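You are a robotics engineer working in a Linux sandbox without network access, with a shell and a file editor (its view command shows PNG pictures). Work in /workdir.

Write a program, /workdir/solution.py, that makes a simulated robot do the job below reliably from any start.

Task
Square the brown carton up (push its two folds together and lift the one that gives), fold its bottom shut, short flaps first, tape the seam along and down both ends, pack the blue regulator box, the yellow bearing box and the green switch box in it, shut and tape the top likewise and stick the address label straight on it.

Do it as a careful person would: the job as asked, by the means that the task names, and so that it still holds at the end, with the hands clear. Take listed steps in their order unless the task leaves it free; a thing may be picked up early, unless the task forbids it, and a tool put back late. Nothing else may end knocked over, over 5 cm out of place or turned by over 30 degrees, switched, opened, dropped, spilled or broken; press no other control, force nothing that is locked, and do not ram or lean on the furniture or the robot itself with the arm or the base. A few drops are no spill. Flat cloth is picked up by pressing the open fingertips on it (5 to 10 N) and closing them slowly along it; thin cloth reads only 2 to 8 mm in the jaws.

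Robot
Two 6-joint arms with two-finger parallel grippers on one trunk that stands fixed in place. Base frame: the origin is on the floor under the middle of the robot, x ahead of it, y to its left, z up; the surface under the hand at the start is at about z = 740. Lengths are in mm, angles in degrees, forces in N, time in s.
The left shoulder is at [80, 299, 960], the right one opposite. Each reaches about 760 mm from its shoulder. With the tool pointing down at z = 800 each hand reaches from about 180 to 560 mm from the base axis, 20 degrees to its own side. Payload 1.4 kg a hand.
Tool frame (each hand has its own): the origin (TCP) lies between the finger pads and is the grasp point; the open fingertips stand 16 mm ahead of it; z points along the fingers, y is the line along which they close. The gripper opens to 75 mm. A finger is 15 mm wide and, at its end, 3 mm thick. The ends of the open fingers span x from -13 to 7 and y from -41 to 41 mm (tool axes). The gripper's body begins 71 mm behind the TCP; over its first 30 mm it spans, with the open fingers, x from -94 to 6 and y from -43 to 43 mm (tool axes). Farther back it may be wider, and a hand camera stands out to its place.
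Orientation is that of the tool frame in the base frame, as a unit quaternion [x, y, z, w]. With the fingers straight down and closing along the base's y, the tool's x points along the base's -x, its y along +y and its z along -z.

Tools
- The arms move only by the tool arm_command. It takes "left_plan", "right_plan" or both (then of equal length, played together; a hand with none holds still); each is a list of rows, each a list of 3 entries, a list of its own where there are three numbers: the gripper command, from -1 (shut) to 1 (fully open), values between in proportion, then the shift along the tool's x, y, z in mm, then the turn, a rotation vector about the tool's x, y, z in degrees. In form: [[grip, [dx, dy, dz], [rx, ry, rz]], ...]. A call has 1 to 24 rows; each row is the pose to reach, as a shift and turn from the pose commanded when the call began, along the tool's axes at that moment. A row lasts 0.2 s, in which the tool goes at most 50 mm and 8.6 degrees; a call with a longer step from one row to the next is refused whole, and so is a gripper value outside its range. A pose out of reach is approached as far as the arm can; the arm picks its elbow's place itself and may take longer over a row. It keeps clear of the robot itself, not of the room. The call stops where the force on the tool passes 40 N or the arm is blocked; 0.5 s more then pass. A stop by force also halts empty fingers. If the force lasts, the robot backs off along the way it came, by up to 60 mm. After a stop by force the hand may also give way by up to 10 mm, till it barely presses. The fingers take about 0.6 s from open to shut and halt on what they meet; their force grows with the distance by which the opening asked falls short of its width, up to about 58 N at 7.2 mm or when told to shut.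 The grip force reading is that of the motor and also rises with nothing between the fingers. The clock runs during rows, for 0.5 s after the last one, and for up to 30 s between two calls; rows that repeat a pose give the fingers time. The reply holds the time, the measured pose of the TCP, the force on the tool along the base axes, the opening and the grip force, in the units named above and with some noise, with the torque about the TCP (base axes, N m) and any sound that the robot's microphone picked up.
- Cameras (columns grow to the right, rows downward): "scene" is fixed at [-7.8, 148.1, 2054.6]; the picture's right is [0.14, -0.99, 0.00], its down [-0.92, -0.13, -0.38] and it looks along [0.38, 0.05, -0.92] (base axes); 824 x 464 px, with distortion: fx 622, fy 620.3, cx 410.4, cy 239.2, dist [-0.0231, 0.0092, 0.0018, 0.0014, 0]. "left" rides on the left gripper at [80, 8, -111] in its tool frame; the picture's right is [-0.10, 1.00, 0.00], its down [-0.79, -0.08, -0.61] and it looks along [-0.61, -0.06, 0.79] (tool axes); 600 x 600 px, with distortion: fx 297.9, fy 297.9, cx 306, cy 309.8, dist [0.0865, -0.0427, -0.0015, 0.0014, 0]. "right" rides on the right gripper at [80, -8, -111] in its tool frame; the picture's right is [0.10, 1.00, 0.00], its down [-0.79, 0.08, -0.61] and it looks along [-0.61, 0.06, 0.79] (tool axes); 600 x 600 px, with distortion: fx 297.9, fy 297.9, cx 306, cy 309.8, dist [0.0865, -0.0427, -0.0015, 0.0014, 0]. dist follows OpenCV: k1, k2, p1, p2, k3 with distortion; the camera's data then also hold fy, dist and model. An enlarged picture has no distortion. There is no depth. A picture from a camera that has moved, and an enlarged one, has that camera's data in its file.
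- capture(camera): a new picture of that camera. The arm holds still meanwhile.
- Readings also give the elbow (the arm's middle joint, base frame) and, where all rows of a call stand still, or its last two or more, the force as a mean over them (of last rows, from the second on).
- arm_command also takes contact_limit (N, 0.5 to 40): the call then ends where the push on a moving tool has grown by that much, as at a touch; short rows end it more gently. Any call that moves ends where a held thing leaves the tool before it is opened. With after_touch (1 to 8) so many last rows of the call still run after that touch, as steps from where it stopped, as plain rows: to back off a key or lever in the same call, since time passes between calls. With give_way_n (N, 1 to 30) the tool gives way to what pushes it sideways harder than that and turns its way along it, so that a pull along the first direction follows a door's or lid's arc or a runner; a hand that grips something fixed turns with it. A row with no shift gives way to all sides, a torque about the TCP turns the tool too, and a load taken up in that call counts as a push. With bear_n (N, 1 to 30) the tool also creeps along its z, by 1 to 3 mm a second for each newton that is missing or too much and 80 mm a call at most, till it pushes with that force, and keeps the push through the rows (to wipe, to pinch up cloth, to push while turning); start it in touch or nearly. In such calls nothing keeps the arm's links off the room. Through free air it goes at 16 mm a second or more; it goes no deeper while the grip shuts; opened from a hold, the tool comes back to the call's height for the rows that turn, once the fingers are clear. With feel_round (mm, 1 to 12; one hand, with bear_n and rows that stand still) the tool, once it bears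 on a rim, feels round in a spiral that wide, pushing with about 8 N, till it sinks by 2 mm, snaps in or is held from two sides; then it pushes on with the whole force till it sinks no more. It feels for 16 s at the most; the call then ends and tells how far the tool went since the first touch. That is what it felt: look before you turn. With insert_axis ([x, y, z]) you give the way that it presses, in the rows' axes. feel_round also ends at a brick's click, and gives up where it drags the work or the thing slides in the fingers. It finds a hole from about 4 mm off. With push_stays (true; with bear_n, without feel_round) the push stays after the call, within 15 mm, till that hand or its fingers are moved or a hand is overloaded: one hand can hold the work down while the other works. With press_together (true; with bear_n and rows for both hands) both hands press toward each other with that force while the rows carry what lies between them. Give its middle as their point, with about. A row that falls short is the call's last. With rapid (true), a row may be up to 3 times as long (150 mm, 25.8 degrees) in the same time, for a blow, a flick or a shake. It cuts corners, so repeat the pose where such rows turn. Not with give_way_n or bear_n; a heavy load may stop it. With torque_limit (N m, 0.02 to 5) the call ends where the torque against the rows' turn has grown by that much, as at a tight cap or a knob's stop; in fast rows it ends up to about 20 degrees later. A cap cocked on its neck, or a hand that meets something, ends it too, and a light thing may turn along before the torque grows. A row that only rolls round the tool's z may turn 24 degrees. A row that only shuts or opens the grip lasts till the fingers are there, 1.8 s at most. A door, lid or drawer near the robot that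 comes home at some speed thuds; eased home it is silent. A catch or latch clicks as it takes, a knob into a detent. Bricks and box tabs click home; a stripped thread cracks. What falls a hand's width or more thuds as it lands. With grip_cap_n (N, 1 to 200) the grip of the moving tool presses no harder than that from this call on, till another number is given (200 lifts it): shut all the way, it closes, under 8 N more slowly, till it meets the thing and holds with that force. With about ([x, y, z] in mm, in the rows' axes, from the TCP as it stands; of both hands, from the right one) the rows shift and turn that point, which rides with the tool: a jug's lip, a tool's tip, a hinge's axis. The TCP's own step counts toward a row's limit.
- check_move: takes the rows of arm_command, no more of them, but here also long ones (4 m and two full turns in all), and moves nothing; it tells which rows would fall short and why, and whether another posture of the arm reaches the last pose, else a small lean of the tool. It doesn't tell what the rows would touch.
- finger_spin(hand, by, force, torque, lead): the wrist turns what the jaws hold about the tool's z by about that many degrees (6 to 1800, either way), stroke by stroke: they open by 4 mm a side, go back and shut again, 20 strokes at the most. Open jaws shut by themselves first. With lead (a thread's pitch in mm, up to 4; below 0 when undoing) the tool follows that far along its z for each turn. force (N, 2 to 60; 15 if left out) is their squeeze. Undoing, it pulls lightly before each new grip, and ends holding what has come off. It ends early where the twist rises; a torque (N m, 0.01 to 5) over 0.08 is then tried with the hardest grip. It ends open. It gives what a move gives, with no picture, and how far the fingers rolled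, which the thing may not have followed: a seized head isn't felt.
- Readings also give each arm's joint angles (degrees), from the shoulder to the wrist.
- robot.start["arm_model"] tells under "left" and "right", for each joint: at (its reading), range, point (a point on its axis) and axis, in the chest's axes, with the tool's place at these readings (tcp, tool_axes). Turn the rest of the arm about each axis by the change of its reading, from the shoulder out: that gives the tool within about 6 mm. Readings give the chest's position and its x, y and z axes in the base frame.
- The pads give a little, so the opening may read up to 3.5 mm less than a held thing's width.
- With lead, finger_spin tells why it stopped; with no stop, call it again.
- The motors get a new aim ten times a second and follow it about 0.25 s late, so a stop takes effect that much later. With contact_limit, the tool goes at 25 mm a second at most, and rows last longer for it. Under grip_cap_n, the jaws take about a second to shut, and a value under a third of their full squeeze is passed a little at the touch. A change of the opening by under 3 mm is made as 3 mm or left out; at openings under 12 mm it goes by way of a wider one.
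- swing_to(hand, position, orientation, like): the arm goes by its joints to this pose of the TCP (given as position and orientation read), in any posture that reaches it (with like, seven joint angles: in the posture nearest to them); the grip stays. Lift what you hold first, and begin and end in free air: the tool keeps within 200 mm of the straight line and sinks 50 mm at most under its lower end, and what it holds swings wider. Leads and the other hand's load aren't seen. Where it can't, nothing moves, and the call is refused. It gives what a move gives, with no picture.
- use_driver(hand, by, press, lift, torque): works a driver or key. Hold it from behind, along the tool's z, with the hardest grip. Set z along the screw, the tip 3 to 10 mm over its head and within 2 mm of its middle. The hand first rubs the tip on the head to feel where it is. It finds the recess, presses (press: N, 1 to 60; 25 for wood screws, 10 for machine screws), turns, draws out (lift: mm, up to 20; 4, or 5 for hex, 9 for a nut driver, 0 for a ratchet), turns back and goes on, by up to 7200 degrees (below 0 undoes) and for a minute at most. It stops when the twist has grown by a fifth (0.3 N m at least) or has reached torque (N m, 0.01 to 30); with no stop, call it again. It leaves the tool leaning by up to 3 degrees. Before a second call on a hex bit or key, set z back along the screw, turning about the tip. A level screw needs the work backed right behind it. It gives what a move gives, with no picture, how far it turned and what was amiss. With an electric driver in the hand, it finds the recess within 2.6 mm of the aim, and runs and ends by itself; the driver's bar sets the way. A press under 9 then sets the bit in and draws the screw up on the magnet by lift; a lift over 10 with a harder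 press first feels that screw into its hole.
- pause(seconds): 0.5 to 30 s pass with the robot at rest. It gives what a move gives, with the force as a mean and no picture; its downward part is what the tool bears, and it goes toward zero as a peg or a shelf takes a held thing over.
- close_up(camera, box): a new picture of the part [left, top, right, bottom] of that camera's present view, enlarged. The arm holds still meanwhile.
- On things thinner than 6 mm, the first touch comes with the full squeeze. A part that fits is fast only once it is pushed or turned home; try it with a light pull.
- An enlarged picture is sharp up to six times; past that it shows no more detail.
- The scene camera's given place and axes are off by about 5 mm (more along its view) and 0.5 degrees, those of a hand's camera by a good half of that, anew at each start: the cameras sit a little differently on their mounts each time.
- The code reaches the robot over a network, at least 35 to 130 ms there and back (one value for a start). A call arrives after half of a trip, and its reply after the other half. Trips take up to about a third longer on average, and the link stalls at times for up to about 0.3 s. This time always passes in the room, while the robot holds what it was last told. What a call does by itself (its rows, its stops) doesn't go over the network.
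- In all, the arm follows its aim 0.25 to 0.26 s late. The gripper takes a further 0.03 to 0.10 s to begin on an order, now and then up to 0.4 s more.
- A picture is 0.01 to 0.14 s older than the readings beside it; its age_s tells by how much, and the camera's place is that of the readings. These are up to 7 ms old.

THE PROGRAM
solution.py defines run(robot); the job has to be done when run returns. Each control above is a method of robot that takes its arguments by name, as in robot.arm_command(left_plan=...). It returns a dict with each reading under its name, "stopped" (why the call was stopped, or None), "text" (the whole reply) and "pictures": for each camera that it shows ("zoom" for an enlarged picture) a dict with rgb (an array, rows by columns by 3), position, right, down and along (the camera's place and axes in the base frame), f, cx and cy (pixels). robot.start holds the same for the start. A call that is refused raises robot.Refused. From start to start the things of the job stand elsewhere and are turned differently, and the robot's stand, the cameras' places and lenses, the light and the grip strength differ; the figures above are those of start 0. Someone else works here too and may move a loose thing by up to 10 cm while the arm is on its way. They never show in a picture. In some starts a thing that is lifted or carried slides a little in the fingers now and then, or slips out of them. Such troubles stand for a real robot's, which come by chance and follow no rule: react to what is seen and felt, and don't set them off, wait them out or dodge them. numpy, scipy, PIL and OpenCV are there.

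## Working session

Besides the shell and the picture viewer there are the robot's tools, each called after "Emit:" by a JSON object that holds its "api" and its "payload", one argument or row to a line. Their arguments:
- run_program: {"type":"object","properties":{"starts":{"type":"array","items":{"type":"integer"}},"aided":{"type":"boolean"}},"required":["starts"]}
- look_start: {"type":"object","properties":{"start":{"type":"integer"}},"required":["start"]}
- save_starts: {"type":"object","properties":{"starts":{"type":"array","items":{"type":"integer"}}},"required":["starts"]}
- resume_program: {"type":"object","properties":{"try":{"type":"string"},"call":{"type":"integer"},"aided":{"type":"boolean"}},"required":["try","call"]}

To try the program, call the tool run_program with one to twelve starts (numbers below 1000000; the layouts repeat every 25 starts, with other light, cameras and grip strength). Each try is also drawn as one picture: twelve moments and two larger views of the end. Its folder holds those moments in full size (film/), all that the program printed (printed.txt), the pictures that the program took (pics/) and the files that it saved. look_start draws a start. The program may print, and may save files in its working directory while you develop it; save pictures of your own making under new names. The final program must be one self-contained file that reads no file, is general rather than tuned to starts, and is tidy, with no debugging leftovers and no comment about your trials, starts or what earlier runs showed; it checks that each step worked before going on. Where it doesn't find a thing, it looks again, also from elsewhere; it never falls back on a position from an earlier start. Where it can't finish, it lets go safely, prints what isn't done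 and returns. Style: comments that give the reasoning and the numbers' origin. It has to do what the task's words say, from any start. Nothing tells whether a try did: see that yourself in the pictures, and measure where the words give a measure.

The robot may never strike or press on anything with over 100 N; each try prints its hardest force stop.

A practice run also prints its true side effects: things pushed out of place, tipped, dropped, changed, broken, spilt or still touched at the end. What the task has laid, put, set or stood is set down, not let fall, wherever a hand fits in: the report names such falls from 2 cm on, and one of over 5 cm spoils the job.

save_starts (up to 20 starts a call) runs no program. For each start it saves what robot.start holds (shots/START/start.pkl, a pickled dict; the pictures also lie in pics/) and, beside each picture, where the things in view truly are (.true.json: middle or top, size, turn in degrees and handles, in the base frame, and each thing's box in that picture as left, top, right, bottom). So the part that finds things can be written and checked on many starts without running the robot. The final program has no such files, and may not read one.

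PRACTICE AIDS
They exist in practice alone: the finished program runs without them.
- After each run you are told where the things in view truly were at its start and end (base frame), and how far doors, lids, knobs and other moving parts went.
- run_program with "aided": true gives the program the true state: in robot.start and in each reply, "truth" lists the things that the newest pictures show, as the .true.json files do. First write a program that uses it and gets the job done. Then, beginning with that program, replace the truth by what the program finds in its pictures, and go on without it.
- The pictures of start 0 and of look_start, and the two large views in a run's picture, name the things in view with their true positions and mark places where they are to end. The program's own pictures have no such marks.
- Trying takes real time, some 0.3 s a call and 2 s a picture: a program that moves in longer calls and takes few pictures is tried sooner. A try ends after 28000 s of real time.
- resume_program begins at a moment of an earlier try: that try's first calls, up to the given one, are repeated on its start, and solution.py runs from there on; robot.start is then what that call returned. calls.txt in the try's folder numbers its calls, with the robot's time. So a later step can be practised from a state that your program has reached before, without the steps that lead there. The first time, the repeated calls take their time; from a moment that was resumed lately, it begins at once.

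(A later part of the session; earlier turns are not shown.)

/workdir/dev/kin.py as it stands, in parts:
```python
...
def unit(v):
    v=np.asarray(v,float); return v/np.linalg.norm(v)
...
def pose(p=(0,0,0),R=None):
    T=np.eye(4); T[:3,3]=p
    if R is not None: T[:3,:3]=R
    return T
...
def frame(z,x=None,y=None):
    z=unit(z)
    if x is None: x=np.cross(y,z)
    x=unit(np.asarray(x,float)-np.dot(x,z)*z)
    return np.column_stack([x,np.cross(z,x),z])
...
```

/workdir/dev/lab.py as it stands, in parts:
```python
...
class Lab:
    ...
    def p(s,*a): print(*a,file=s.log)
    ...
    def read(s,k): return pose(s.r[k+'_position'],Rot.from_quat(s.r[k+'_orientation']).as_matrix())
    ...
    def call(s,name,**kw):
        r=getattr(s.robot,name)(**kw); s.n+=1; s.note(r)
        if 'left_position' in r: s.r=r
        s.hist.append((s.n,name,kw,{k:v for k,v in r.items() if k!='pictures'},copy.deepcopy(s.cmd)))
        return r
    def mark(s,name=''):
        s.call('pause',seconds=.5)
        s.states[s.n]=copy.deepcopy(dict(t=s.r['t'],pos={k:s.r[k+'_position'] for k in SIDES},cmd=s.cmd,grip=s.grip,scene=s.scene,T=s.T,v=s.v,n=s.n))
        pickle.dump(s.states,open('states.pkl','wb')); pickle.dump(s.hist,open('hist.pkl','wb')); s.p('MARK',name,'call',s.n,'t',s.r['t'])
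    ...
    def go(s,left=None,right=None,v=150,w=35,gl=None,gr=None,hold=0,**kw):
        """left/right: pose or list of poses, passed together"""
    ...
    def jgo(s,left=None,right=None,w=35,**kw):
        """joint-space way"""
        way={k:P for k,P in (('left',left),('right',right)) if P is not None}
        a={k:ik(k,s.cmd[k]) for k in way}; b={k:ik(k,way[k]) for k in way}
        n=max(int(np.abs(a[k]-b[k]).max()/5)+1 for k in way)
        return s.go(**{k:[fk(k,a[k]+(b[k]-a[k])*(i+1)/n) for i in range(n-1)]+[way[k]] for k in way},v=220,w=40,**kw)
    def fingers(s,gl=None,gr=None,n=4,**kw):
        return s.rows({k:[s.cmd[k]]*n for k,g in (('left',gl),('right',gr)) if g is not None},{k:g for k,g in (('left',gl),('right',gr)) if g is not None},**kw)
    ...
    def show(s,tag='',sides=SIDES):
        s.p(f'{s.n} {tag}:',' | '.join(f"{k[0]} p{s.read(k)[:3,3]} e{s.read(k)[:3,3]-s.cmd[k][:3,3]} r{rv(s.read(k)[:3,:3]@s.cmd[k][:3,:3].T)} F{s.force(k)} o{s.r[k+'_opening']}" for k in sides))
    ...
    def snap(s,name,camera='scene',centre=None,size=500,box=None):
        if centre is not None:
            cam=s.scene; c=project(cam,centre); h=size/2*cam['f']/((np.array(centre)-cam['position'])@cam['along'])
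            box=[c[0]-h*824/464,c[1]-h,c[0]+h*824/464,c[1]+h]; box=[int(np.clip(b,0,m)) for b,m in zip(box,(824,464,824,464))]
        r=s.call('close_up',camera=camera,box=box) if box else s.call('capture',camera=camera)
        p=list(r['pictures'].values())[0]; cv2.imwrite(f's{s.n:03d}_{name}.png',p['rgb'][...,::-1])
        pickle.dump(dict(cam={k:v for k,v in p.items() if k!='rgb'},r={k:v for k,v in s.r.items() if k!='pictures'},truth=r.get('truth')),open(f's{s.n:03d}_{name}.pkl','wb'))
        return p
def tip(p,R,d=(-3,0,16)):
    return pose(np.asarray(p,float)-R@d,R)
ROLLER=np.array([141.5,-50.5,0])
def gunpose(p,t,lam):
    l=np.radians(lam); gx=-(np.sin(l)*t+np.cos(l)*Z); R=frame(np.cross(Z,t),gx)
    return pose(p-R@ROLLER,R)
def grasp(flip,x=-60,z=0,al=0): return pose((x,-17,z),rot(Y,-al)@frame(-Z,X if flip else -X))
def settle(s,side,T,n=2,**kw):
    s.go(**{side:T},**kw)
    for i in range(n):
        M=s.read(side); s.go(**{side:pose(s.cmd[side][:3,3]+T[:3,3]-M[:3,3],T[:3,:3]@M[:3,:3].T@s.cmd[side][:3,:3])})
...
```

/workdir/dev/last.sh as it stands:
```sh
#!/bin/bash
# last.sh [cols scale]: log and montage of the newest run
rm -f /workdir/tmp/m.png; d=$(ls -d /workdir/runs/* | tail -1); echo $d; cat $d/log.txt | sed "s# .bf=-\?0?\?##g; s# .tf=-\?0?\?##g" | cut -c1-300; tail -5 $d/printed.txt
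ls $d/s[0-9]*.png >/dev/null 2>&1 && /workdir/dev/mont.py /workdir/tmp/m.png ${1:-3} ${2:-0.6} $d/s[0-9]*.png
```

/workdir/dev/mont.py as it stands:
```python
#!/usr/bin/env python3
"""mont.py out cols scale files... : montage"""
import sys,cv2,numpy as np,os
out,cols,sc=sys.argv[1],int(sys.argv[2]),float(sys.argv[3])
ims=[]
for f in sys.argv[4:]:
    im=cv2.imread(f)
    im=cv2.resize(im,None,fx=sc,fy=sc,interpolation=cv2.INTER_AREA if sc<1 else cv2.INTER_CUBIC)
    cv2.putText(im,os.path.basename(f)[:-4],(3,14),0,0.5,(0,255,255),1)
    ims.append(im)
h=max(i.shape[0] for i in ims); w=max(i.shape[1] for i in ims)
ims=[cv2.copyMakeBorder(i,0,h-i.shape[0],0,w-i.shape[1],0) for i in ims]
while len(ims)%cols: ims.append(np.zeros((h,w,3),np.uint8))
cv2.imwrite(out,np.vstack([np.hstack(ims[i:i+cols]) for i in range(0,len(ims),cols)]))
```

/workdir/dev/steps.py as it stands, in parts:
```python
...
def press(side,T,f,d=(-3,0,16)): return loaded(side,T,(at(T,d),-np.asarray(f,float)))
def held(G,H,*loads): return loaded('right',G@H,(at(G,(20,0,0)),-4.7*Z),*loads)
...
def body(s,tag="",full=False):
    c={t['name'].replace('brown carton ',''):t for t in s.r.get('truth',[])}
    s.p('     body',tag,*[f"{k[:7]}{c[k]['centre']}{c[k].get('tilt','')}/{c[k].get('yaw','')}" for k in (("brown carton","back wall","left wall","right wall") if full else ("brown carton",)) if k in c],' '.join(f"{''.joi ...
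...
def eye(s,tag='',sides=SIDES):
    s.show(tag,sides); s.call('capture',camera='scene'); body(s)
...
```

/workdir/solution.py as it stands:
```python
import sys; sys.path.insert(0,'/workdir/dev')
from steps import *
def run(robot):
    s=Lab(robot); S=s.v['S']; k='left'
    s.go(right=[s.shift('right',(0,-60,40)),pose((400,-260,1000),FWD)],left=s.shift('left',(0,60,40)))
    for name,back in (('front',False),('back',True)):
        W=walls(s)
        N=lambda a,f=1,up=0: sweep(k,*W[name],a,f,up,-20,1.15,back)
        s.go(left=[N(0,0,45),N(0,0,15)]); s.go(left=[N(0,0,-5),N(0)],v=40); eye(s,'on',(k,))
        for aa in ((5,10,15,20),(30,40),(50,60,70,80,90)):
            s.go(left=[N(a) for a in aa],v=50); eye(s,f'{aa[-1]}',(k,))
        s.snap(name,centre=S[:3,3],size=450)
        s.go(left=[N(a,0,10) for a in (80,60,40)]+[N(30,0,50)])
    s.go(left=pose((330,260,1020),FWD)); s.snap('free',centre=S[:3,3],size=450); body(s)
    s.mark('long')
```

```bash
cd /workdir; dev/last.sh 3 0.6 | tail -30; ls runs/038_start0; cat dev/t_tape_kin.py; python3 -c "
import json
d=json.load(open('shots/0/pics/000_scene.true.json')) if __import__('os').path.exists('shots/0/pics/000_scene.true.json') else None
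print(json.dumps(d)[:6000])"
```

```text
/workdir/runs/038_start0
resumed from /workdir/runs/036_start0/states.pkl 113
     body  brown c[331.0, 28.0, 876.0]90/-79.0 bbf=-1 fbf=-1 lbf=89 rbf=86 btf=2 bw=92 lw=88 rw=88
117 on: l p[ 335.2   29.2 1011.5] e[ 20.6 -27.1  69.3] r[-15.6  -9.3   2.7] F[ 0.3  1.8 11.5] o0.0
     body  brown c[330.0, 28.0, 876.0]90/-79.0 bbf=-1 fbf=-1 lbf=89 rbf=86 btf=2 bw=92 lw=88 rw=88
119 20: l p[ 359.6   34.3 1009.7] e[ 15.8 -20.   57.6] r[-11.3  -8.6   2.1] F[-2.8  1.7  9.7] o0.0
     body  brown c[333.0, 28.0, 876.0]90/-79.0 bbf=-1 fbf=12 lbf=89 rbf=86 btf=3 ftf=-1 bw=92 lw=88 rw=88
121 40: l p[ 385.1   37.8 1002. ] e[ 16.9 -18.   54.8] r[-9.5 -8.7  1.9] F[-3.4  1.4  7.5] o0.0
     body  brown c[337.0, 27.0, 876.0]90/-79.0 bbf=-1 fbf=27 lbf=89 rbf=86 btf=6 ftf=-3 bw=92 lw=88 rw=88
123 90: l p[408.4  51.7 926.4] e[ 25.4 -17.9  46.9] r[-5.9 -9.1  1.5] F[-3.7  3.8  8.3] o0.0
     body  brown c[315.0, 30.0, 876.0]90/-78.0 bbf=-1 fbf=90 lbf=90 rbf=90 btf=4 ftf=2 bw=92 lw=88 rw=88
     body  brown c[315.0, 29.0, 876.0]90/-78.0 bbf=-1 fbf=47 lbf=89 rbf=86 btf=2 ftf=2 bw=92 lw=88 rw=88
   !! 129 stopped in row 18 (left hand): the arm was blocked (hand on something outside); the commanded pose is now the measured one
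129 on: l p[ 492.5   57.2 1019.3] e[ 0.2 -3.  -0. ] r[-0.9 -0.7  0.3] F[-1.6 -0.4  0.3] o0.0
     body  brown c[316.0, 29.0, 876.0]90/-78.0 bbf=-1 fbf=47 lbf=89 rbf=86 btf=2 ftf=1 bw=92 lw=88 rw=88
   !! 131 stopped in row 18 (left hand): the arm was blocked (hand on something outside); the commanded pose is now the measured one
131 20: l p[ 474.3   53.1 1020.8] e[0. 0. 0.] r[0. 0. 0.] F[-0.9  0.5 -0.1] o0.0
     body  brown c[304.0, 26.0, 876.0]90/-78.0 fbf=47 lbf=89 rbf=86 btf=-1 ftf=2 bw=92 lw=88 rw=88
133 40: l p[ 449.    52.6 1012.5] e[ 35.9 -13.   66.7] r[ -8.  -12.3   2.4] F[ 5.6 -0.1 10.6] o0.0
     body  brown c[301.0, 25.0, 876.0]90/-78.0 bbf=13 fbf=47 lbf=89 rbf=86 btf=-3 ftf=4 bw=92 lw=88 rw=88
135 90: l p[405.4  46.5 938.4] e[ 31.6 -18.7  51.9] r[ -6.6 -10.4   1.7] F[ 2.4 -0.1 11.2] o0.0
     body  brown c[291.0, 23.0, 875.0]90/-79.0 bbf=86 fbf=67 lbf=90 rbf=90 btf=-1 ftf=9 bw=90 lw=90 rw=90
     body  brown c[289.0, 22.0, 876.0]90/-79.0 bbf=43 fbf=47 lbf=89 rbf=87 bw=90 lw=90 rw=90
MARK long call 141 t 246.0
calls.txt
film
film.png
hist.pkl
log.txt
pics
printed.txt
s125_front.pkl
s125_front.png
s137_back.pkl
s137_back.png
s140_free.pkl
s140_free.png
solution.py
states.pkl
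from kin import *
np.set_printoptions(precision=0,suppress=True,linewidth=160)
def gun(p,t,lam):
    l=np.radians(lam); gx=-(np.sin(l)*t+np.cos(l)*Z); R=frame(np.cross(Z,t),gx)
    return pose(p-R@[141.5,-50.5,0],R)
def grasp(al,flip,x=-60): 
    return pose((x,-17,0),rot(Y,-al)@frame(-Z,X if flip else -X))
res=[]
for flip in (0,1):
  for al in (-15,0,15,30,45,55):
    for c in ((400,0),(400,80),(450,0),(450,80),(350,40),(500,40)):
      for psi in range(0,360,15):
        t=rot(Z,psi)@X; m=[]
        for h in (840,928):
            for u,dz,lam in ((-132,-55,-25),(-132,0,-15),(-60,12,5),(0,12,25),(100,12,50),(132,0,65),(132,-60,70),(135,-60,30)):
                T=gun(np.array([*c,h+dz])+u*t,t,lam)@grasp(al,flip); m.append(margin('right',T))
        res.append((min(m),flip,al,c,psi,np.array(m)))
for flip in (0,1):
  for al in (-15,0,15,30,45,55):
    for r in sorted([r for r in res if r[1]==flip and r[2]==al],key=lambda r:-r[0])[:3]: print(round(r[0]),*r[1:])
{"time_s": 0.0, "things": [{"name": "blue regulator box", "centre": [582.0, 418.0, 760.0], "size": [75.0, 55.0, 40.0], "yaw": 102.0, "tilt": 0, "foot_top_z": [740.0, 780.0], "box": [315, 186, 348, 216]}, {"name": "brown carton inside", "top": [410.0, 175.0, 828.0], "size": [228.0, 158.0], "yaw": -90.0}, {"name": "yellow bearing box", "centre": [358.0, 490.0, 755.0], "size": [52.0, 52.0, 30.0], "yaw": -133.0, "tilt": 0, "foot_top_z": [740.0, 770.0], "box": [264, 271, 299, 305]}, {"name": "green switch box", "centre": [677.0, 339.0, 757.0], "size": [70.0, 40.0, 34.0], "yaw": 87.0, "tilt": 0, "foot_top_z": [740.0, 774.0], "box": [356, 158, 389, 184]}, {"name": "address label", "centre": [690.0, -60.0, 815.0], "size": [76.0, 114.0, 0.0], "yaw": -90.0, "tilt": 0, "foot_top_z": [814.0, 816.0], "box": [527, 153, 564, 201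]}, {"name": "brown carton back bottom flap", "centre": [361.0, 5.0, 752.0], "handles": [[326.0, -34.0, 752.0]], "moves": "turns", "axis": [0.0, -1.0, 0.0], "pivot": [404.0, 5.0, 752.0], "now": 0.0, "shut_open": [90.0, 0.0], "box": [444, 293, 552, 346]}, {"name": "brown carton back wall", "centre": [455.0, 5.0, 752.0], "moves": "turns", "axis": [-1.0, 0.0, 0.0], "pivot": [455.0, -115.0, 750.0], "now": 178.0, "shut_open": [90.0, 0.0], "box": [447, 249, 518, 302]}, {"name": "brown carton left bottom flap", "centre": [365.0, 210.0, 749.0], "handles": [[330.0, 183.0, 750.0]], "moves": "turns", "axis": [0.0, -1.0, 0.03], "pivot": [408.0, 210.0, 749.0], "now": 0.0, "shut_open": [90.0, 0.0], "box": [367, 281, 446, 328]}, {"name": "brown carton front bottom flap", "centre": [361.0, 175.0, 742.0], "handles": [[326.0, 214.0, 742.0]], "moves": "turns", "axis": [0.0, 1.0, 0.0], "pivot": [404.0, 175.0, 742.0], "now": 0.0, "shut_open": [90.0, 0.0], "box": [366, 293, 473, 336]}, {"name": "brown carton left wall", "centre": [455.0, 210.0, 749.0], "moves": "turns", "axis": [-1.0, 0.0, 0.0], "pivot": [455.0, 125.0, 750.0], "now": 2.0, "shut_open": [90.0, 0.0], "box": [375, 242, 453, 291]}, {"name": "brown carton back top flap", "centre": [549.0, 5.0, 752.0], "handles": [[584.0, 5.0, 752.0]], "moves": "turns", "axis": [0.0, 1.0, 0.0], "pivot": [506.0, 5.0, 752.0], "now": 0.0, "shut_open": [90.0, 0.0], "box": [455, 216, 560, 257]}, {"name": "red tape gun", "centre": [499.0, -246.0, 769.0], "size": [307.0, 125.0, 58.0], "yaw": 10.0, "tilt": 0, "foot_top_z": [740.0, 798.0], "handles": [[410.0, -279.0, 769.0]], "box": [588, 205, 641, 310]}, {"name": "brown carton left top flap", "centre": [545.0, 210.0, 749.0], "handles": [[580.0, 210.0, 749.0]], "moves": "turns", "axis": [0.0, 1.0, -0.03], "pivot":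 [502.0, 210.0, 749.0], "now": 0.0, "shut_open": [90.0, 0.0], "box": [381, 209, 456, 251]}, {"name": "brown carton front top flap", "centre": [549.0, 175.0, 742.0], "handles": [[584.0, 175.0, 742.0]], "moves": "turns", "axis": [0.0, -1.0, 0.0], "pivot": [506.0, 175.0, 742.0], "now": 0.0, "shut_open": [90.0, 0.0], "box": [387, 208, 459, 250]}]}
```

View /workdir/tmp/m.png

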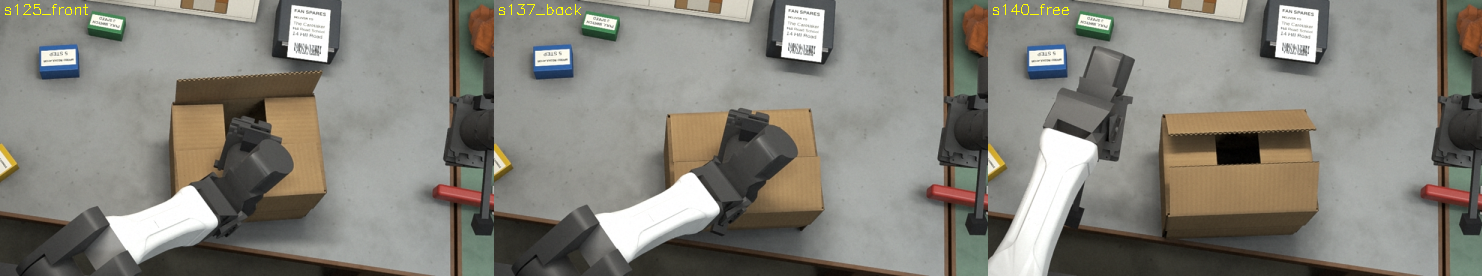

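View /workdir/start0/pics/000_scene.png

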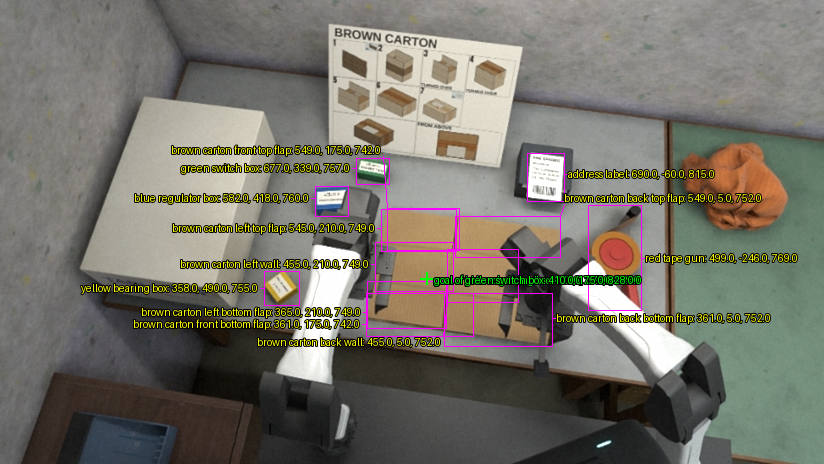

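```bash
cd /workdir; for d in runs/00[1-7]* runs/01[2-9]*; do echo $d: $(ls $d | grep '^s[0-9].*png' | tr '\n' ' '); done; cat runs/014_start0/solution.py; cat runs/019_start0/solution.py
```

```text
runs/002_start1:
runs/004_start0:
runs/005_start0:
runs/006_start0: s003_above.png s004_r.png s005_l.png s008_r.png s009_l.png s016_push.png s017_r.png s018_l.png
runs/007_start0: s022_r.png s023_l.png s028_a.png s033_a.png
runs/012_start0: s050_a.png s057_a.png s062_a.png
runs/013_start0: s004_g.png s005_z.png s009_g.png s010_z.png s014_g.png s015_z.png
runs/014_start0: s004_r.png s007_r.png s012_park.png s018_r.png s021_r.png s024_hang.png s025_r.png
runs/015_start0: s029_l.png s031_l.png s034_l.png s036_l.png s038_l.png s039_s.png s042_l.png s044_l.png s046_l.png s048_l.png s049_s.png
runs/016_start0: s034_l.png s036_l.png s039_l.png s041_l.png s043_l.png s044_s.png s047_l.png s049_l.png s050_s.png
runs/017_start0:
runs/018_start0: s031_A.png s036_A.png s039_B.png s044_B.png s048_C.png s053_C.png
runs/019_start0: s053_C.png
import sys; sys.path.insert(0,'/workdir/dev')
from lab import *
def run(robot):
    s=Lab(robot)
    G=pose((499,-246,769),rot(Z,10)); up=pose((0,0,70))
    T=G@grasp(0,-58,-3)
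    s.go(right=up@T,gr=0.2); settle(s,'right',T,1); s.snap('r','right'); s.fingers(gr=-1); s.show('grip',['right'])
    s.go(right=pose((0,0,50))@T,v=60); s.show('lift',['right']); s.snap('r','right'); s.p(s.T['red tape gun']); s.p(s.r['right_moment'],s.q('right')-ik('right',s.cmd['right']),s.r['right_finger_force'])
    T2=pose((400,-330,766),rot(Z,-100)@T[:3,:3])
    s.go(right=pose((0,0,50))@T2); s.show('over',['right']); s.go(right=T2,v=50); s.fingers(gr=0.2); s.go(right=up@T2); s.snap('park',centre=(420,-400,770),size=350)
    g=s.T['red tape gun']; s.p(g); G=pose(g['centre'],rot(Z,g['yaw'])); s.v['park']=G
    T=G@grasp(1,-34,-5)
    s.jgo(right=up@T); s.mark('parked'); settle(s,'right',T,1); s.snap('r','right'); s.fingers(gr=-1); s.show('grip',['right'])
    s.go(right=pose((0,0,120))@T,v=60); s.show('lift',['right']); s.snap('r','right'); s.p(s.T['red tape gun']); s.p(s.r['right_moment'],s.q('right')-ik('right',s.cmd['right']))
    t=rot(Z,105)@X
    T=gunpose(np.array([470,-70,850.]),t,30)@grasp(1,-34,-5); s.p(ik('right',T))
    s.jgo(right=[pose((0,0,100))@T][0]); s.go(right=T); s.show('hang',['right']); s.p(s.r['right_moment'],s.q('right')-ik('right',s.cmd['right']))
    s.snap('hang',centre=(450,0,850),size=450); s.snap('r','right'); s.p(s.T['red tape gun'])
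    s.mark('gun')
import sys; sys.path.insert(0,'/workdir/dev')
from lab import *
def run(robot):
    s=Lab(robot)
    H=grasp(1,-34,-5)
    def gp(p,t,lam,f,b=-3.5):
        G=pose(p,rot(t,b))@gunpose(np.zeros(3),t,lam)
        return loaded('right',G@H,(at(G,(20,0,0)),-4.7*Z),(p,f*Z))
    t=-X
    s.go(right=[gp(np.array([430,210,830.]),t,30,0),gp(np.array([430,60,830.]),t,30,0)],v=60); s.snap('C',centre=(455,210,750),size=300)
```

```bash
cd /workdir; dev/mont.py tmp/m.png 3 0.9 runs/013_start0/s005_z.png runs/013_start0/s010_z.png runs/013_start0/s015_z.png runs/015_start0/s029_l.png runs/015_start0/s034_l.png runs/016_start0/s039_l.png
```

```text
(no output)
```

View /workdir/tmp/m.png

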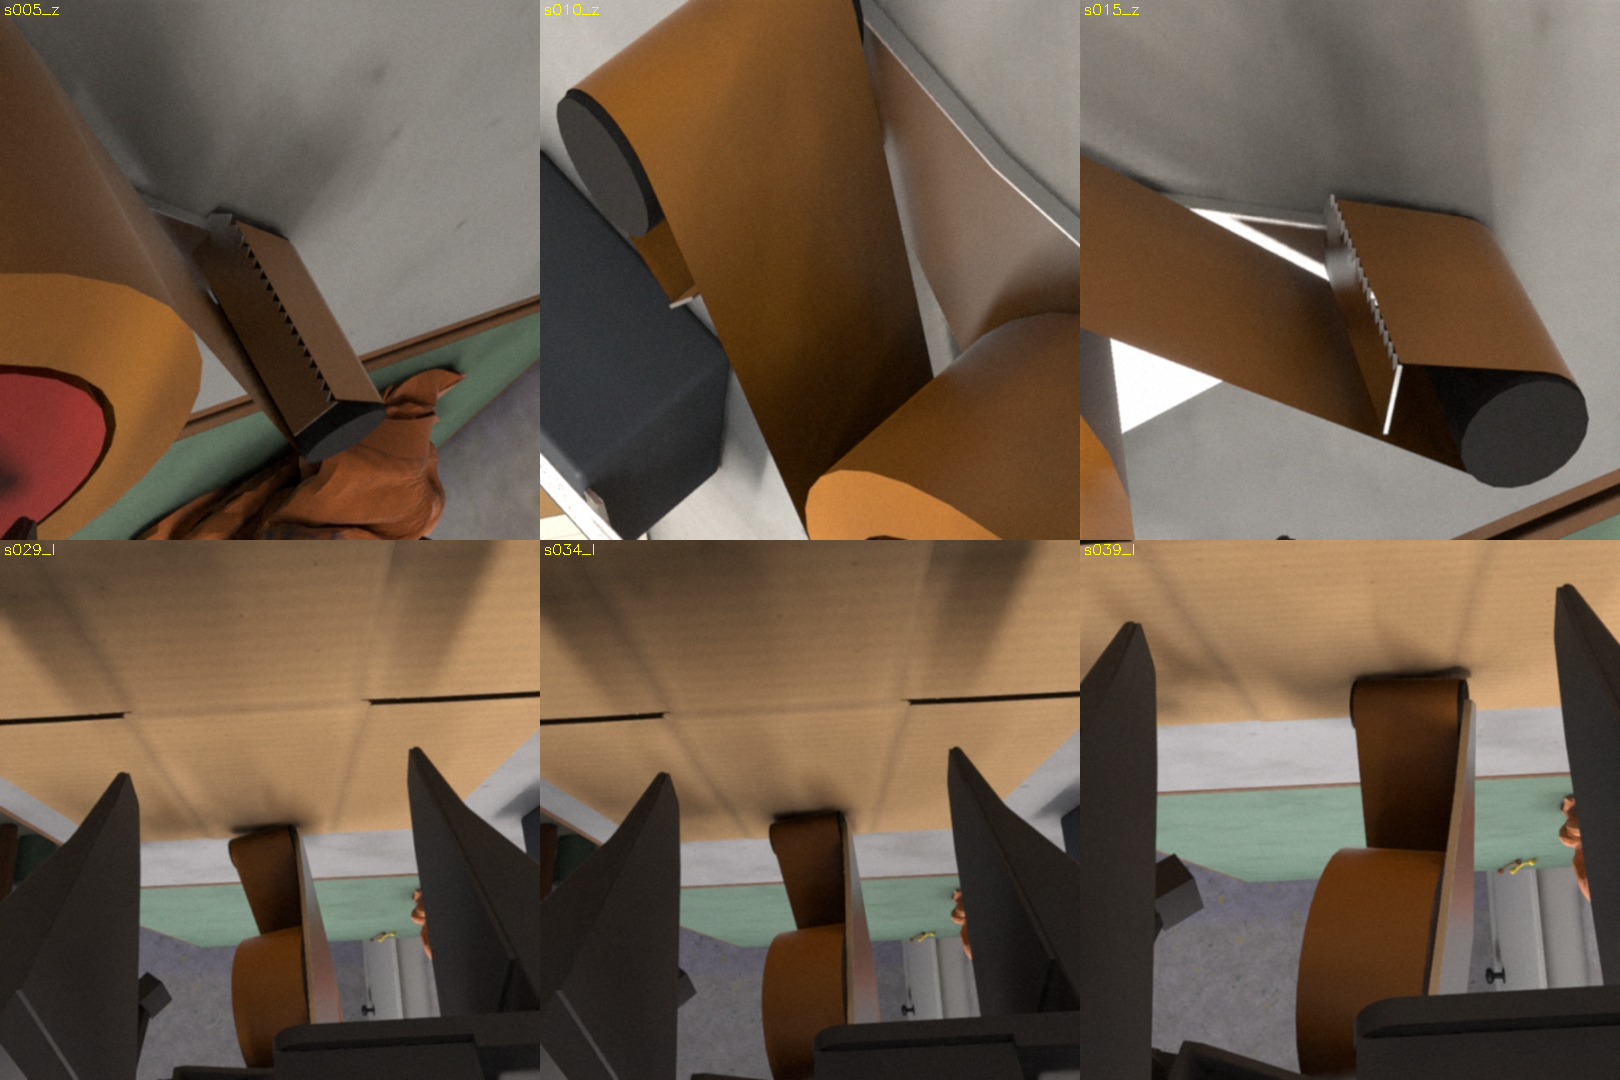

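```bash
cd /workdir; cat >> dev/steps.py <<'EOF'
def top(s,end='bottom'):
    """frame on the outer face of the shut flaps: y along the seam to the left"""
    s.call('capture',camera='scene'); body(s); T=s.T; a,b=[np.array(T[f'{k} {end} flap']['pivot']) for k in ('front','back')]
    y=np.array(T[f'front {end} flap']['axis'],float); y[2]=0; y=unit(y)*np.sign(y[1]); return pose((a+b)/2+1.5*Z,frame(Z,y=y))
def take_gun(s,H=None):
    g=s.T['red tape gun']; G=pose(g['centre'],rot(Z,g['yaw'])); H=grasp(1,-34,-5) if H is None else H
    s.jgo(right=pose((0,0,70))@G@H,gr=0.2); settle(s,'right',G@H,1); s.fingers(gr=-1); s.show('grip',['right'])
    s.go(right=held(pose((0,0,120))@G,H),v=100); s.v['H']=H
def gun_at(s,S,u,h,lam,f=(0,0),x=0,b=-3.5):
    """roller's axis at u along the seam, h above the top; f: force on the roller along the seam and up"""
    t=S[:3,1]; p=at(S,(x,u,h)); G=pose(p,rot(t,b))@gunpose(np.zeros(3),t,lam)
    return held(G,s.v['H'],(p,f[0]*t+f[1]*Z))
def roller(s,S):
    G=s.read('right')@inv(s.v['H']); L=inv(S)@G; return np.r_[at(L,ROLLER),np.degrees(np.arctan2(-L[1,0],-L[2,0])),np.degrees(np.arcsin(L[2,2])),np.degrees(np.arcsin(L[1,2]))]
def holder(S,u,h,f=0,lean=15,fx=0,fy=0):
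    R=S[:3,:3]@rot(X,-lean)@frame(-Z,-Y)
    return press('left',tip(at(S,(0,u,h)),R,(0,0,16)),S[:3,:3]@[fx,fy,-f],(0,0,16))
def jaw(mm): return mm/37.5-1
EOF
cat > solution.py <<'EOF'
import sys; sys.path.insert(0,'/workdir/dev')
from steps import *
def run(robot):
    s=Lab(robot); S=top(s); s.p(S)
    s.jgo(left=holder(S,70,90),gl=1); s.go(left=holder(S,70,50),v=60); eye(s,'on',['left'])
    for h,f,o in ((35,6,60),(20,12,45),(8,17,34),(0,21,30)):
        s.go(left=holder(S,70,h,f),gl=jaw(o),v=60); eye(s,f'h{h}',['left'])
    s.snap('shut',centre=S[:3,3],size=450)
    S2=pose((430,40,S[2,3]),rot(Z,22))
    s.go(left=holder(S2,70,0,21,fx=6),v=60); eye(s,'moved',['left']); S=top(s); s.p(S)
    s.go(left=holder(S,70,0,22),v=60); S=top(s); s.p(S)
    take_gun(s)
    T=gun_at(s,S,-175,20,-15); s.p(ik('right',T)); s.jgo(right=T); s.p(roller(s,S))
    s.snap('ready',centre=S[:3,3],size=550); s.mark('ready')
EOF
```

```text
(no output)
```

Emit:
{"api": "resume_program", "payload": {
  "try": "038_start0",
  "call": 141,
  "aided": true
}}

```text
start 0: the program ran to its end; ended at 279 s after 26 calls; force stops 1, the hardest at 42 N; side effects: carton front bottom is still touched; tape gun is still touched; picture: runs/039_start0/film.png
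truly, at the start (base frame, mm): blue regulator box middle [582.0, 418.0, 760.0], turned 102.0 degrees; brown carton inside top [410.0, 175.0, 828.0], turned -90.0 degrees; yellow bearing box middle [358.0, 490.0, 755.0], turned -133.0 degrees; green switch box middle [677.0, 339.0, 757.0], turned 87.0 degrees; address label middle [690.0, -60.0, 815.0], turned -90.0 degrees; brown carton back bottom flap middle [361.0, 5.0, 752.0], turned to 0.0 degrees (shut 90.0, open 0.0); brown carton back wall middle [455.0, 5.0, 752.0], turned to 178.0 degrees (shut 90.0, open 0.0); brown carton left bottom flap middle [365.0, 210.0, 749.0], turned to 0.0 degrees (shut 90.0, open 0.0); brown carton front bottom flap middle [361.0, 175.0, 742.0], turned to 0.0 degrees (shut 90.0, open 0.0); brown carton left wall middle [455.0, 210.0, 749.0], turned to 2.0 degrees (shut 90.0, open 0.0); brown carton back top flap middle [549.0, 5.0, 752.0], turned to 0.0 degrees (shut 90.0, open 0.0); red tape gun middle [499.0, -246.0, 769.0], turned 10.0 degrees; brown carton left top flap middle [545.0, 210.0, 749.0], turned to 0.0 degrees (shut 90.0, open 0.0); brown carton front top flap middle [549.0, 175.0, 742.0], turned to 0.0 degrees (shut 90.0, open 0.0)
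truly, at the end (base frame, mm): brown carton middle [297.0, 18.0, 878.0], turned -76.0 degrees; blue regulator box middle [582.0, 418.0, 760.0], turned 102.0 degrees; brown carton inside top [381.0, 38.0, 922.0], turned -76.0 degrees; yellow bearing box middle [358.0, 490.0, 755.0], turned -133.0 degrees; green switch box middle [677.0, 339.0, 757.0], turned 87.0 degrees; address label middle [690.0, -60.0, 815.0], turned -90.0 degrees; brown carton left bottom flap middle [362.0, 111.0, 924.0], turned to 90.0 degrees (shut 90.0, open 0.0); red tape gun middle [433.0, -220.0, 1066.0], turned 106.0 degrees; brown carton left wall middle [354.0, 153.0, 876.0], turned to 87.7 degrees (shut 90.0, open 0.0); brown carton front bottom flap middle [339.0, 28.0, 928.0], turned to 90.3 degrees (shut 90.0, open 0.0); brown carton back bottom flap middle [439.0, 46.0, 960.0], turned to 43.0 degrees (shut 90.0, open 0.0); brown carton back wall middle [467.0, 52.0, 878.0], turned to 92.3 degrees (shut 90.0, open 0.0); brown carton left top flap middle [354.0, 152.0, 786.0], turned to -0.0 degrees (shut 90.0, open 0.0); brown carton right bottom flap middle [402.0, -41.0, 925.0], turned to 90.0 degrees (shut 90.0, open 0.0); brown carton front top flap middle [298.0, 17.0, 784.0], turned to 0.7 degrees (shut 90.0, open 0.0); brown carton back top flap middle [467.0, 51.0, 784.0], turned to 1.2 degrees (shut 90.0, open 0.0)
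truly, parts that move: brown carton back bottom flap turns from 90 (shut) to 0 (open) degrees: 0 at the start, -1.3 to 86.5 on the way, 43 at the end; brown carton back wall turns from 90 (shut) to 0 (open) degrees: 178 at the start, 90.2 to 178 on the way, 92.3 at the end; brown carton left bottom flap turns from 90 (shut) to 0 (open) degrees: 0 at the start, 0 to 90.1 on the way, 90 at the end; brown carton front bottom flap turns from 90 (shut) to 0 (open) degrees: 0 at the start, -1.3 to 90.3 on the way, 90.3 at the end; brown carton left wall turns from 90 (shut) to 0 (open) degrees: 2 at the start, 2 to 89.8 on the way, 87.7 at the end; brown carton back top flap turns from 90 (shut) to 0 (open) degrees: 0 at the start, -3 to 5.5 on the way, 1.2 at the end; brown carton left top flap turns from 90 (shut) to 0 (open) degrees: 0 at the start, 0 to 0 on the way, -0 at the end; brown carton front top flap turns from 90 (shut) to 0 (open) degrees: 0 at the start, -2.9 to 9.5 on the way, 0.7 at the end
```

```bash
cd /workdir; dev/last.sh 2 0.9
```

```text
/workdir/runs/039_start0
resumed from /workdir/runs/038_start0/states.pkl 141
     body  brown c[289.0, 22.0, 876.0]90/-79.0 bbf=43 fbf=47 lbf=89 rbf=87 ftf=2 bw=90 lw=90 rw=90
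[[  1.   -0.2   0.  374.5]
 [  0.2   1.    0.   38. ]
 [ -0.    0.    1.  928.5]
 [  0.    0.    0.    1. ]]
   margin left -4 [ 360.4  110.8 1034. ] [ 20.3   4.9  91.3  75.9  77.2 122.2]
   !! 143 left hand out of reach, approached as far as the arm can: row 23 (row 23: joint 6 at its end (1 is at the shoulder); short by 3.0 mm and 3.0 degrees)
   margin left -4 [360.4 110.8 994. ] [ 20.3   4.5 100.9  66.7  77.2 122.2]
   !! 144 left hand out of reach, approached as far as the arm can: row 2 (row 2: joint 6 at its end (1 is at the shoulder); short by 11.0 mm and 1.0 degrees)
144 on: l p[ 355.4  118.6 1023.6] e[-3.7  5.2 -0.4] r[ 1.1  2.1 -1. ] F[-0.1 -0.4  2. ] o75.0
     body  brown c[289.0, 22.0, 876.0]90/-79.0 bbf=43 fbf=47 lbf=89 rbf=87 ftf=2 bw=90 lw=90 rw=90
   margin left -4 [350.6 121.9 959.4] [ 20.3   6.1 105.4  65.3  79.8 122.2]
   !! 146 left hand out of reach, approached as far as the arm can: row 3 (row 3: joint 6 at its end (1 is at the shoulder); short by 11.0 mm and 2.0 degrees)
146 h35: l p[ 351.1  121.9 1002.5] e[-4.9  5.4  2.2] r[ 0.6  2.3 -1.7] F[ 3.4 -2.8  3.5] o60.1
     body  brown c[289.0, 22.0, 876.0]90/-79.0 bbf=43 fbf=47 lbf=89 rbf=87 ftf=2 bw=90 lw=90 rw=90
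   margin left -4 [338.4 134.2 926.9] [ 20.3   7.9 109.8  63.8  82.5 122.2]
   !! 148 left hand out of reach, approached as far as the arm can: row 5 (row 5: joint 6 at its end (1 is at the shoulder); short by 11.0 mm and 2.0 degrees)
148 h20: l p[345.8 130.8 968.9] e[-2.1  6.2  2.1] r[-0.4  1.9 -1.6] F[ 0.3 -0.1  3.3] o45.0
     body  brown c[290.0, 23.0, 876.0]90/-79.0 bbf=43 fbf=63 lbf=89 rbf=88 ftf=2 bw=91 lw=89 rw=89
   margin left -4 [326.6 145.1 902. ] [ 20.3   9.5 113.1  62.7  84.6 122.2]
   !! 150 left hand out of reach, approached as far as the arm can: row 6 (row 6: joint 6 at its end (1 is at the shoulder); short by 12.0 mm and 2.0 degrees)
150 h8: l p[344.  135.  940.9] e[ 3.9  2.9 -2.1] r[-2.9 -0.3 -1.3] F[ 2.3 -0.7 15.3] o34.1
     body  brown c[292.0, 24.0, 876.0]90/-79.0 bbf=43 fbf=90 lbf=90 rbf=90 ftf=2 bw=91 lw=89 rw=89
   margin left -4 [316.4 154.1 884.8] [ 20.3  10.8 115.4  62.2  86.4 122.2]
   !! 152 stopped in row 6 (left hand): the force on the tool passed its limit at 42 N (the readings are from after the stop); the commanded pose is now the measured one
152 h0: l p[344.5 125.2 948.5] e[0. 0. 0.] r[0. 0. 0.] F[-0.9  0.6  3.1] o30.1
     body  brown c[294.0, 15.0, 876.0]90/-77.0 bbf=43 fbf=84 lbf=90 rbf=89 ftf=2 bw=91 lw=89 rw=89
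   margin left -16 [384.8 161.2 879. ] [ 18.5  16.4 108.9  56.6  91.1 134.3]
   !! 155 left hand out of reach, approached as far as the arm can: row 1 (row 1: joint 6 at its end (1 is at the shoulder); short by 6.0 mm and 2.0 degrees)
155 moved: l p[346.3 128.6 946. ] e[0.3 2.  0.1] r[ 0.2  0.  -0.1] F[-2.  -0.3  3.6] o30.1
     body  brown c[297.0, 16.0, 877.0]90/-76.0 bbf=43 fbf=86 lbf=90 rbf=89 btf=1 ftf=1 bw=92 lw=88 rw=88
     body  brown c[297.0, 16.0, 877.0]90/-76.0 bbf=43 fbf=86 lbf=90 rbf=89 btf=1 ftf=1 bw=92 lw=88 rw=88
[[  1.   -0.2   0.  382. ]
 [  0.2   1.    0.   33.5]
 [ -0.    0.    1.  928.5]
 [  0.    0.    0.    1. ]]
   margin left -8 [315.8 152.3 880.9] [ 21.3  11.6 115.2  62.5  86.9 125.5]
   !! 158 left hand out of reach, approached as far as the arm can: row 2 (row 2: joint 6 at its end (1 is at the shoulder); short by 10.0 mm and 3.0 degrees)
     body  brown c[297.0, 18.0, 878.0]90/-76.0 bbf=43 fbf=90 lbf=90 rbf=90 btf=1 ftf=1 bw=92 lw=88 rw=88
[[  1.   -0.2   0.  382. ]
 [  0.2   1.    0.   36. ]
 [ -0.    0.    1.  930.5]
 [  0.    0.    0.    1. ]]
163 grip: r p[ 418.5 -436.1  763.6] e[5.8 1.1 6.1] r[-0.2 -1.5  0.8] F[-1.8  1.1  1.8] o22.0
[ 10.3 -28.8 142.2 -36.2  87.   15.4]
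[   3.1 -174.6   29.   -14.6   -5.1   -0.4]
MARK ready call 167 t 278.6
```

View /workdir/tmp/m.png

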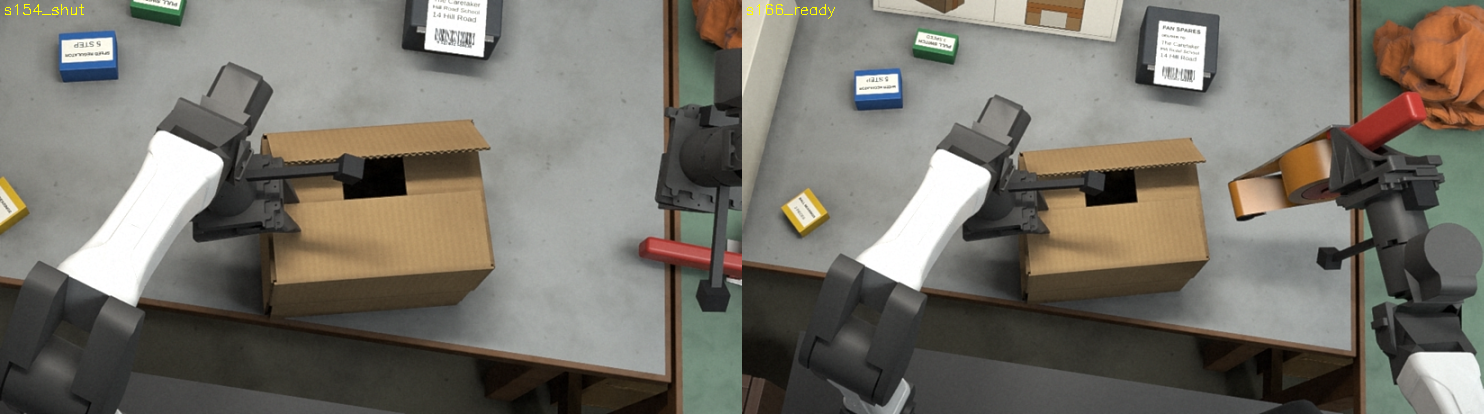

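```bash
cd /workdir; cat >> dev/steps.py <<'EOF'
def holder(S,u,h,f=0,lean=15,fx=0,fy=0,x=0):
    R=S[:3,:3]@rot(X,-lean)@frame(-Z,Y)
    return press('left',tip(at(S,(x,u,h)),R,(0,0,16)),S[:3,:3]@[fx,fy,-f],(0,0,16))
def ltip(s,S): return at(inv(S)@s.read('left'),(0,0,16))
EOF
cat > solution.py <<'EOF'
import sys; sys.path.insert(0,'/workdir/dev')
from steps import *
def run(robot):
    s=Lab(robot); S=top(s); s.p(S)
    s.jgo(left=holder(S,80,90),gl=1); settle(s,'left',holder(S,80,65,x=4),1); s.go(left=holder(S,80,45,x=4),v=60); eye(s,'on',['left']); s.p(ltip(s,S))
    for h,f,o in ((30,4,70),(20,10,55),(8,16,36),(0,20,30)):
        s.go(left=holder(S,80,h,f,x=3),gl=jaw(o),v=60); eye(s,f'h{h}',['left']); s.p(ltip(s,S))
    s.snap('shut',centre=S[:3,3],size=450); s.mark('shut')
    S2=pose((430,40,S[2,3]),rot(Z,22))
    s.go(left=holder(S2,80,0,20,fx=6),v=60); eye(s,'moved',['left']); S=top(s); s.p(S)
    s.go(left=holder(S,80,0,21),v=60); S=top(s); s.p(S)
    take_gun(s)
    T=gun_at(s,S,-175,20,-15); s.p(ik('right',T)); s.jgo(right=T); s.p(roller(s,S))
    s.snap('ready',centre=S[:3,3],size=550); s.mark('ready')
EOF
```

```text
(no output)
```

Emit:
{"api": "resume_program", "payload": {
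  "try": "038_start0",
  "call": 141,
  "aided": true
}}

```text
start 0: the program ran to its end; ended at 279 s after 29 calls; force stops 0; side effects: carton back bottom is still touched; carton front bottom is still touched; tape gun is still touched; picture: runs/040_start0/film.png
truly, at the start (base frame, mm): blue regulator box middle [582.0, 418.0, 760.0], turned 102.0 degrees; brown carton inside top [410.0, 175.0, 828.0], turned -90.0 degrees; yellow bearing box middle [358.0, 490.0, 755.0], turned -133.0 degrees; green switch box middle [677.0, 339.0, 757.0], turned 87.0 degrees; address label middle [690.0, -60.0, 815.0], turned -90.0 degrees; brown carton back bottom flap middle [361.0, 5.0, 752.0], turned to 0.0 degrees (shut 90.0, open 0.0); brown carton back wall middle [455.0, 5.0, 752.0], turned to 178.0 degrees (shut 90.0, open 0.0); brown carton left bottom flap middle [365.0, 210.0, 749.0], turned to 0.0 degrees (shut 90.0, open 0.0); brown carton front bottom flap middle [361.0, 175.0, 742.0], turned to 0.0 degrees (shut 90.0, open 0.0); brown carton left wall middle [455.0, 210.0, 749.0], turned to 2.0 degrees (shut 90.0, open 0.0); brown carton back top flap middle [549.0, 5.0, 752.0], turned to 0.0 degrees (shut 90.0, open 0.0); red tape gun middle [499.0, -246.0, 769.0], turned 10.0 degrees; brown carton left top flap middle [545.0, 210.0, 749.0], turned to 0.0 degrees (shut 90.0, open 0.0); brown carton front top flap middle [549.0, 175.0, 742.0], turned to 0.0 degrees (shut 90.0, open 0.0)
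truly, at the end (base frame, mm): brown carton middle [311.0, 27.0, 876.0], turned -79.0 degrees; blue regulator box middle [582.0, 418.0, 760.0], turned 102.0 degrees; yellow bearing box middle [358.0, 490.0, 755.0], turned -133.0 degrees; green switch box middle [677.0, 339.0, 757.0], turned 87.0 degrees; address label middle [690.0, -60.0, 815.0], turned -90.0 degrees; brown carton left bottom flap middle [382.0, 120.0, 921.0], turned to 90.0 degrees (shut 90.0, open 0.0); red tape gun middle [439.0, -217.0, 1062.0], turned 105.0 degrees; brown carton left wall middle [374.0, 163.0, 875.0], turned to 89.5 degrees (shut 90.0, open 0.0); brown carton front bottom flap middle [354.0, 36.0, 926.0], turned to 90.3 degrees (shut 90.0, open 0.0); brown carton back bottom flap middle [440.0, 51.0, 925.0], turned to 90.3 degrees (shut 90.0, open 0.0); brown carton back wall middle [482.0, 59.0, 874.0], turned to 90.5 degrees (shut 90.0, open 0.0); brown carton left top flap middle [373.0, 163.0, 785.0], turned to -0.0 degrees (shut 90.0, open 0.0); brown carton right bottom flap middle [412.0, -34.0, 922.0], turned to 90.0 degrees (shut 90.0, open 0.0); brown carton front top flap middle [304.0, 26.0, 782.0], turned to -7.9 degrees (shut 90.0, open 0.0); brown carton right wall middle [419.0, -77.0, 875.0], turned to 89.5 degrees (shut 90.0, open 0.0); label feeder middle [716.0, -60.0, 777.0], turned -90.0 degrees
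truly, parts that move: brown carton back bottom flap turns from 90 (shut) to 0 (open) degrees: 0 at the start, 0 to 90.3 on the way, 90.3 at the end; brown carton back wall turns from 90 (shut) to 0 (open) degrees: 178 at the start, 90.3 to 178 on the way, 90.5 at the end; brown carton left bottom flap turns from 90 (shut) to 0 (open) degrees: 0 at the start, 0 to 90 on the way, 90 at the end; brown carton front bottom flap turns from 90 (shut) to 0 (open) degrees: 0 at the start, 0 to 90.3 on the way, 90.3 at the end; brown carton left wall turns from 90 (shut) to 0 (open) degrees: 2 at the start, 2 to 89.8 on the way, 89.5 at the end; brown carton back top flap turns from 90 (shut) to 0 (open) degrees: 0 at the start, 0 to 0.9 on the way, 0.9 at the end; brown carton left top flap turns from 90 (shut) to 0 (open) degrees: 0 at the start, 0 to 0 on the way, -0 at the end; brown carton front top flap turns from 90 (shut) to 0 (open) degrees: 0 at the start, -11.2 to 2.2 on the way, -7.9 at the end
```

```bash
cd /workdir; dev/last.sh 2 0.9
```

```text
/workdir/runs/040_start0
resumed from /workdir/runs/038_start0/states.pkl 141
     body  brown c[289.0, 22.0, 876.0]90/-79.0 bbf=43 fbf=47 lbf=89 rbf=87 bw=90 lw=90 rw=90
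[[  1.   -0.2   0.  374.5]
 [  0.2   1.    0.   38. ]
 [ -0.    0.    1.  928.5]
 [  0.    0.    0.    1. ]]
146 on: l p[359.3 123.4 991.3] e[-3.1  2.   2.3] r[ 0.9  1.3 -0.8] F[ 3.5 -2.6  3.7] o75.0
     body  brown c[289.0, 22.0, 876.0]90/-79.0 bbf=48 fbf=47 lbf=89 rbf=87 ftf=2 bw=90 lw=90 rw=90
[ 1.  82.9 47.3]
148 h30: l p[357.1 123.7 973. ] e[-0.4 -0.   8.1] r[ 0.3 -0.2 -1.1] F[ 4.9 -1.5  6.6] o70.1
     body  brown c[290.0, 23.0, 876.0]90/-79.0 bbf=62 fbf=60 lbf=89 rbf=88 btf=1 ftf=2 bw=90 lw=90 rw=90
[-1.2 83.8 28.9]
150 h20: l p[354.8 125.5 958.2] e[ 4.2 -2.7 16.3] r[-1.  -2.1 -1. ] F[ 0.4 -0.8  7.1] o54.9
     body  brown c[290.0, 23.0, 876.0]90/-79.0 bbf=78 fbf=75 lbf=89 rbf=89 ftf=2 bw=90 lw=90 rw=90
[-3.2 86.1 14.1]
152 h8: l p[352.8 127.  943.2] e[10.5 -6.5 25.5] r[-2.5 -4.2 -1. ] F[ 1.8 -1.2 12.3] o35.3
     body  brown c[290.0, 23.0, 876.0]90/-79.0 bbf=90 fbf=90 lbf=90 rbf=90 ftf=2 bw=90 lw=90 rw=90
[-5.1 88.1 -0.9]
154 h0: l p[352.4 127.7 942. ] e[16.4 -9.8 40. ] r[-4.  -6.5 -1. ] F[ 1.4 -0.6 22.4] o30.7
     body  brown c[290.0, 23.0, 876.0]90/-79.0 bbf=90 fbf=90 lbf=90 rbf=90 ftf=1 bw=90 lw=90 rw=90
[-5.2 88.7 -2.1]
MARK shut call 157 t 257.9
158 moved: l p[381.6 134.4 939.7] e[-25.9  -6.8  41.3] r[-2.6  2.2 -2.1] F[-6.1 -2.2 20.7] o31.0
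     body  brown c[316.0, 28.0, 875.0]91/-79.0 bbf=90 fbf=90 lbf=90 rbf=90 ftf=-11 bw=90 lw=90 rw=90
     body  brown c[316.0, 28.0, 875.0]91/-79.0 bbf=90 fbf=90 lbf=90 rbf=90 ftf=-11 bw=90 lw=90 rw=90
[[  1.   -0.2   0.  402. ]
 [  0.2   1.    0.   44. ]
 [ -0.    0.    1.  926. ]
 [  0.    0.    0.    1. ]]
     body  brown c[312.0, 27.0, 876.0]91/-79.0 bbf=90 fbf=90 lbf=90 rbf=90 ftf=-9 bw=90 lw=90 rw=90
[[  1.   -0.2   0.  397.5]
 [  0.2   1.    0.   43.5]
 [ -0.    0.    1.  926.5]
 [  0.    0.    0.    1. ]]
166 grip: r p[ 419.  -437.5  763.5] e[6.7 1.1 6. ] r[-0.4 -1.4  1. ] F[-0.6  1.3  1.9] o22.0
[ 13.2 -26.9 142.2 -38.1  92.2  15.1]
[   2.8 -175.3   28.1  -15.    -4.7   -0.4]
MARK ready call 170 t 278.8
```

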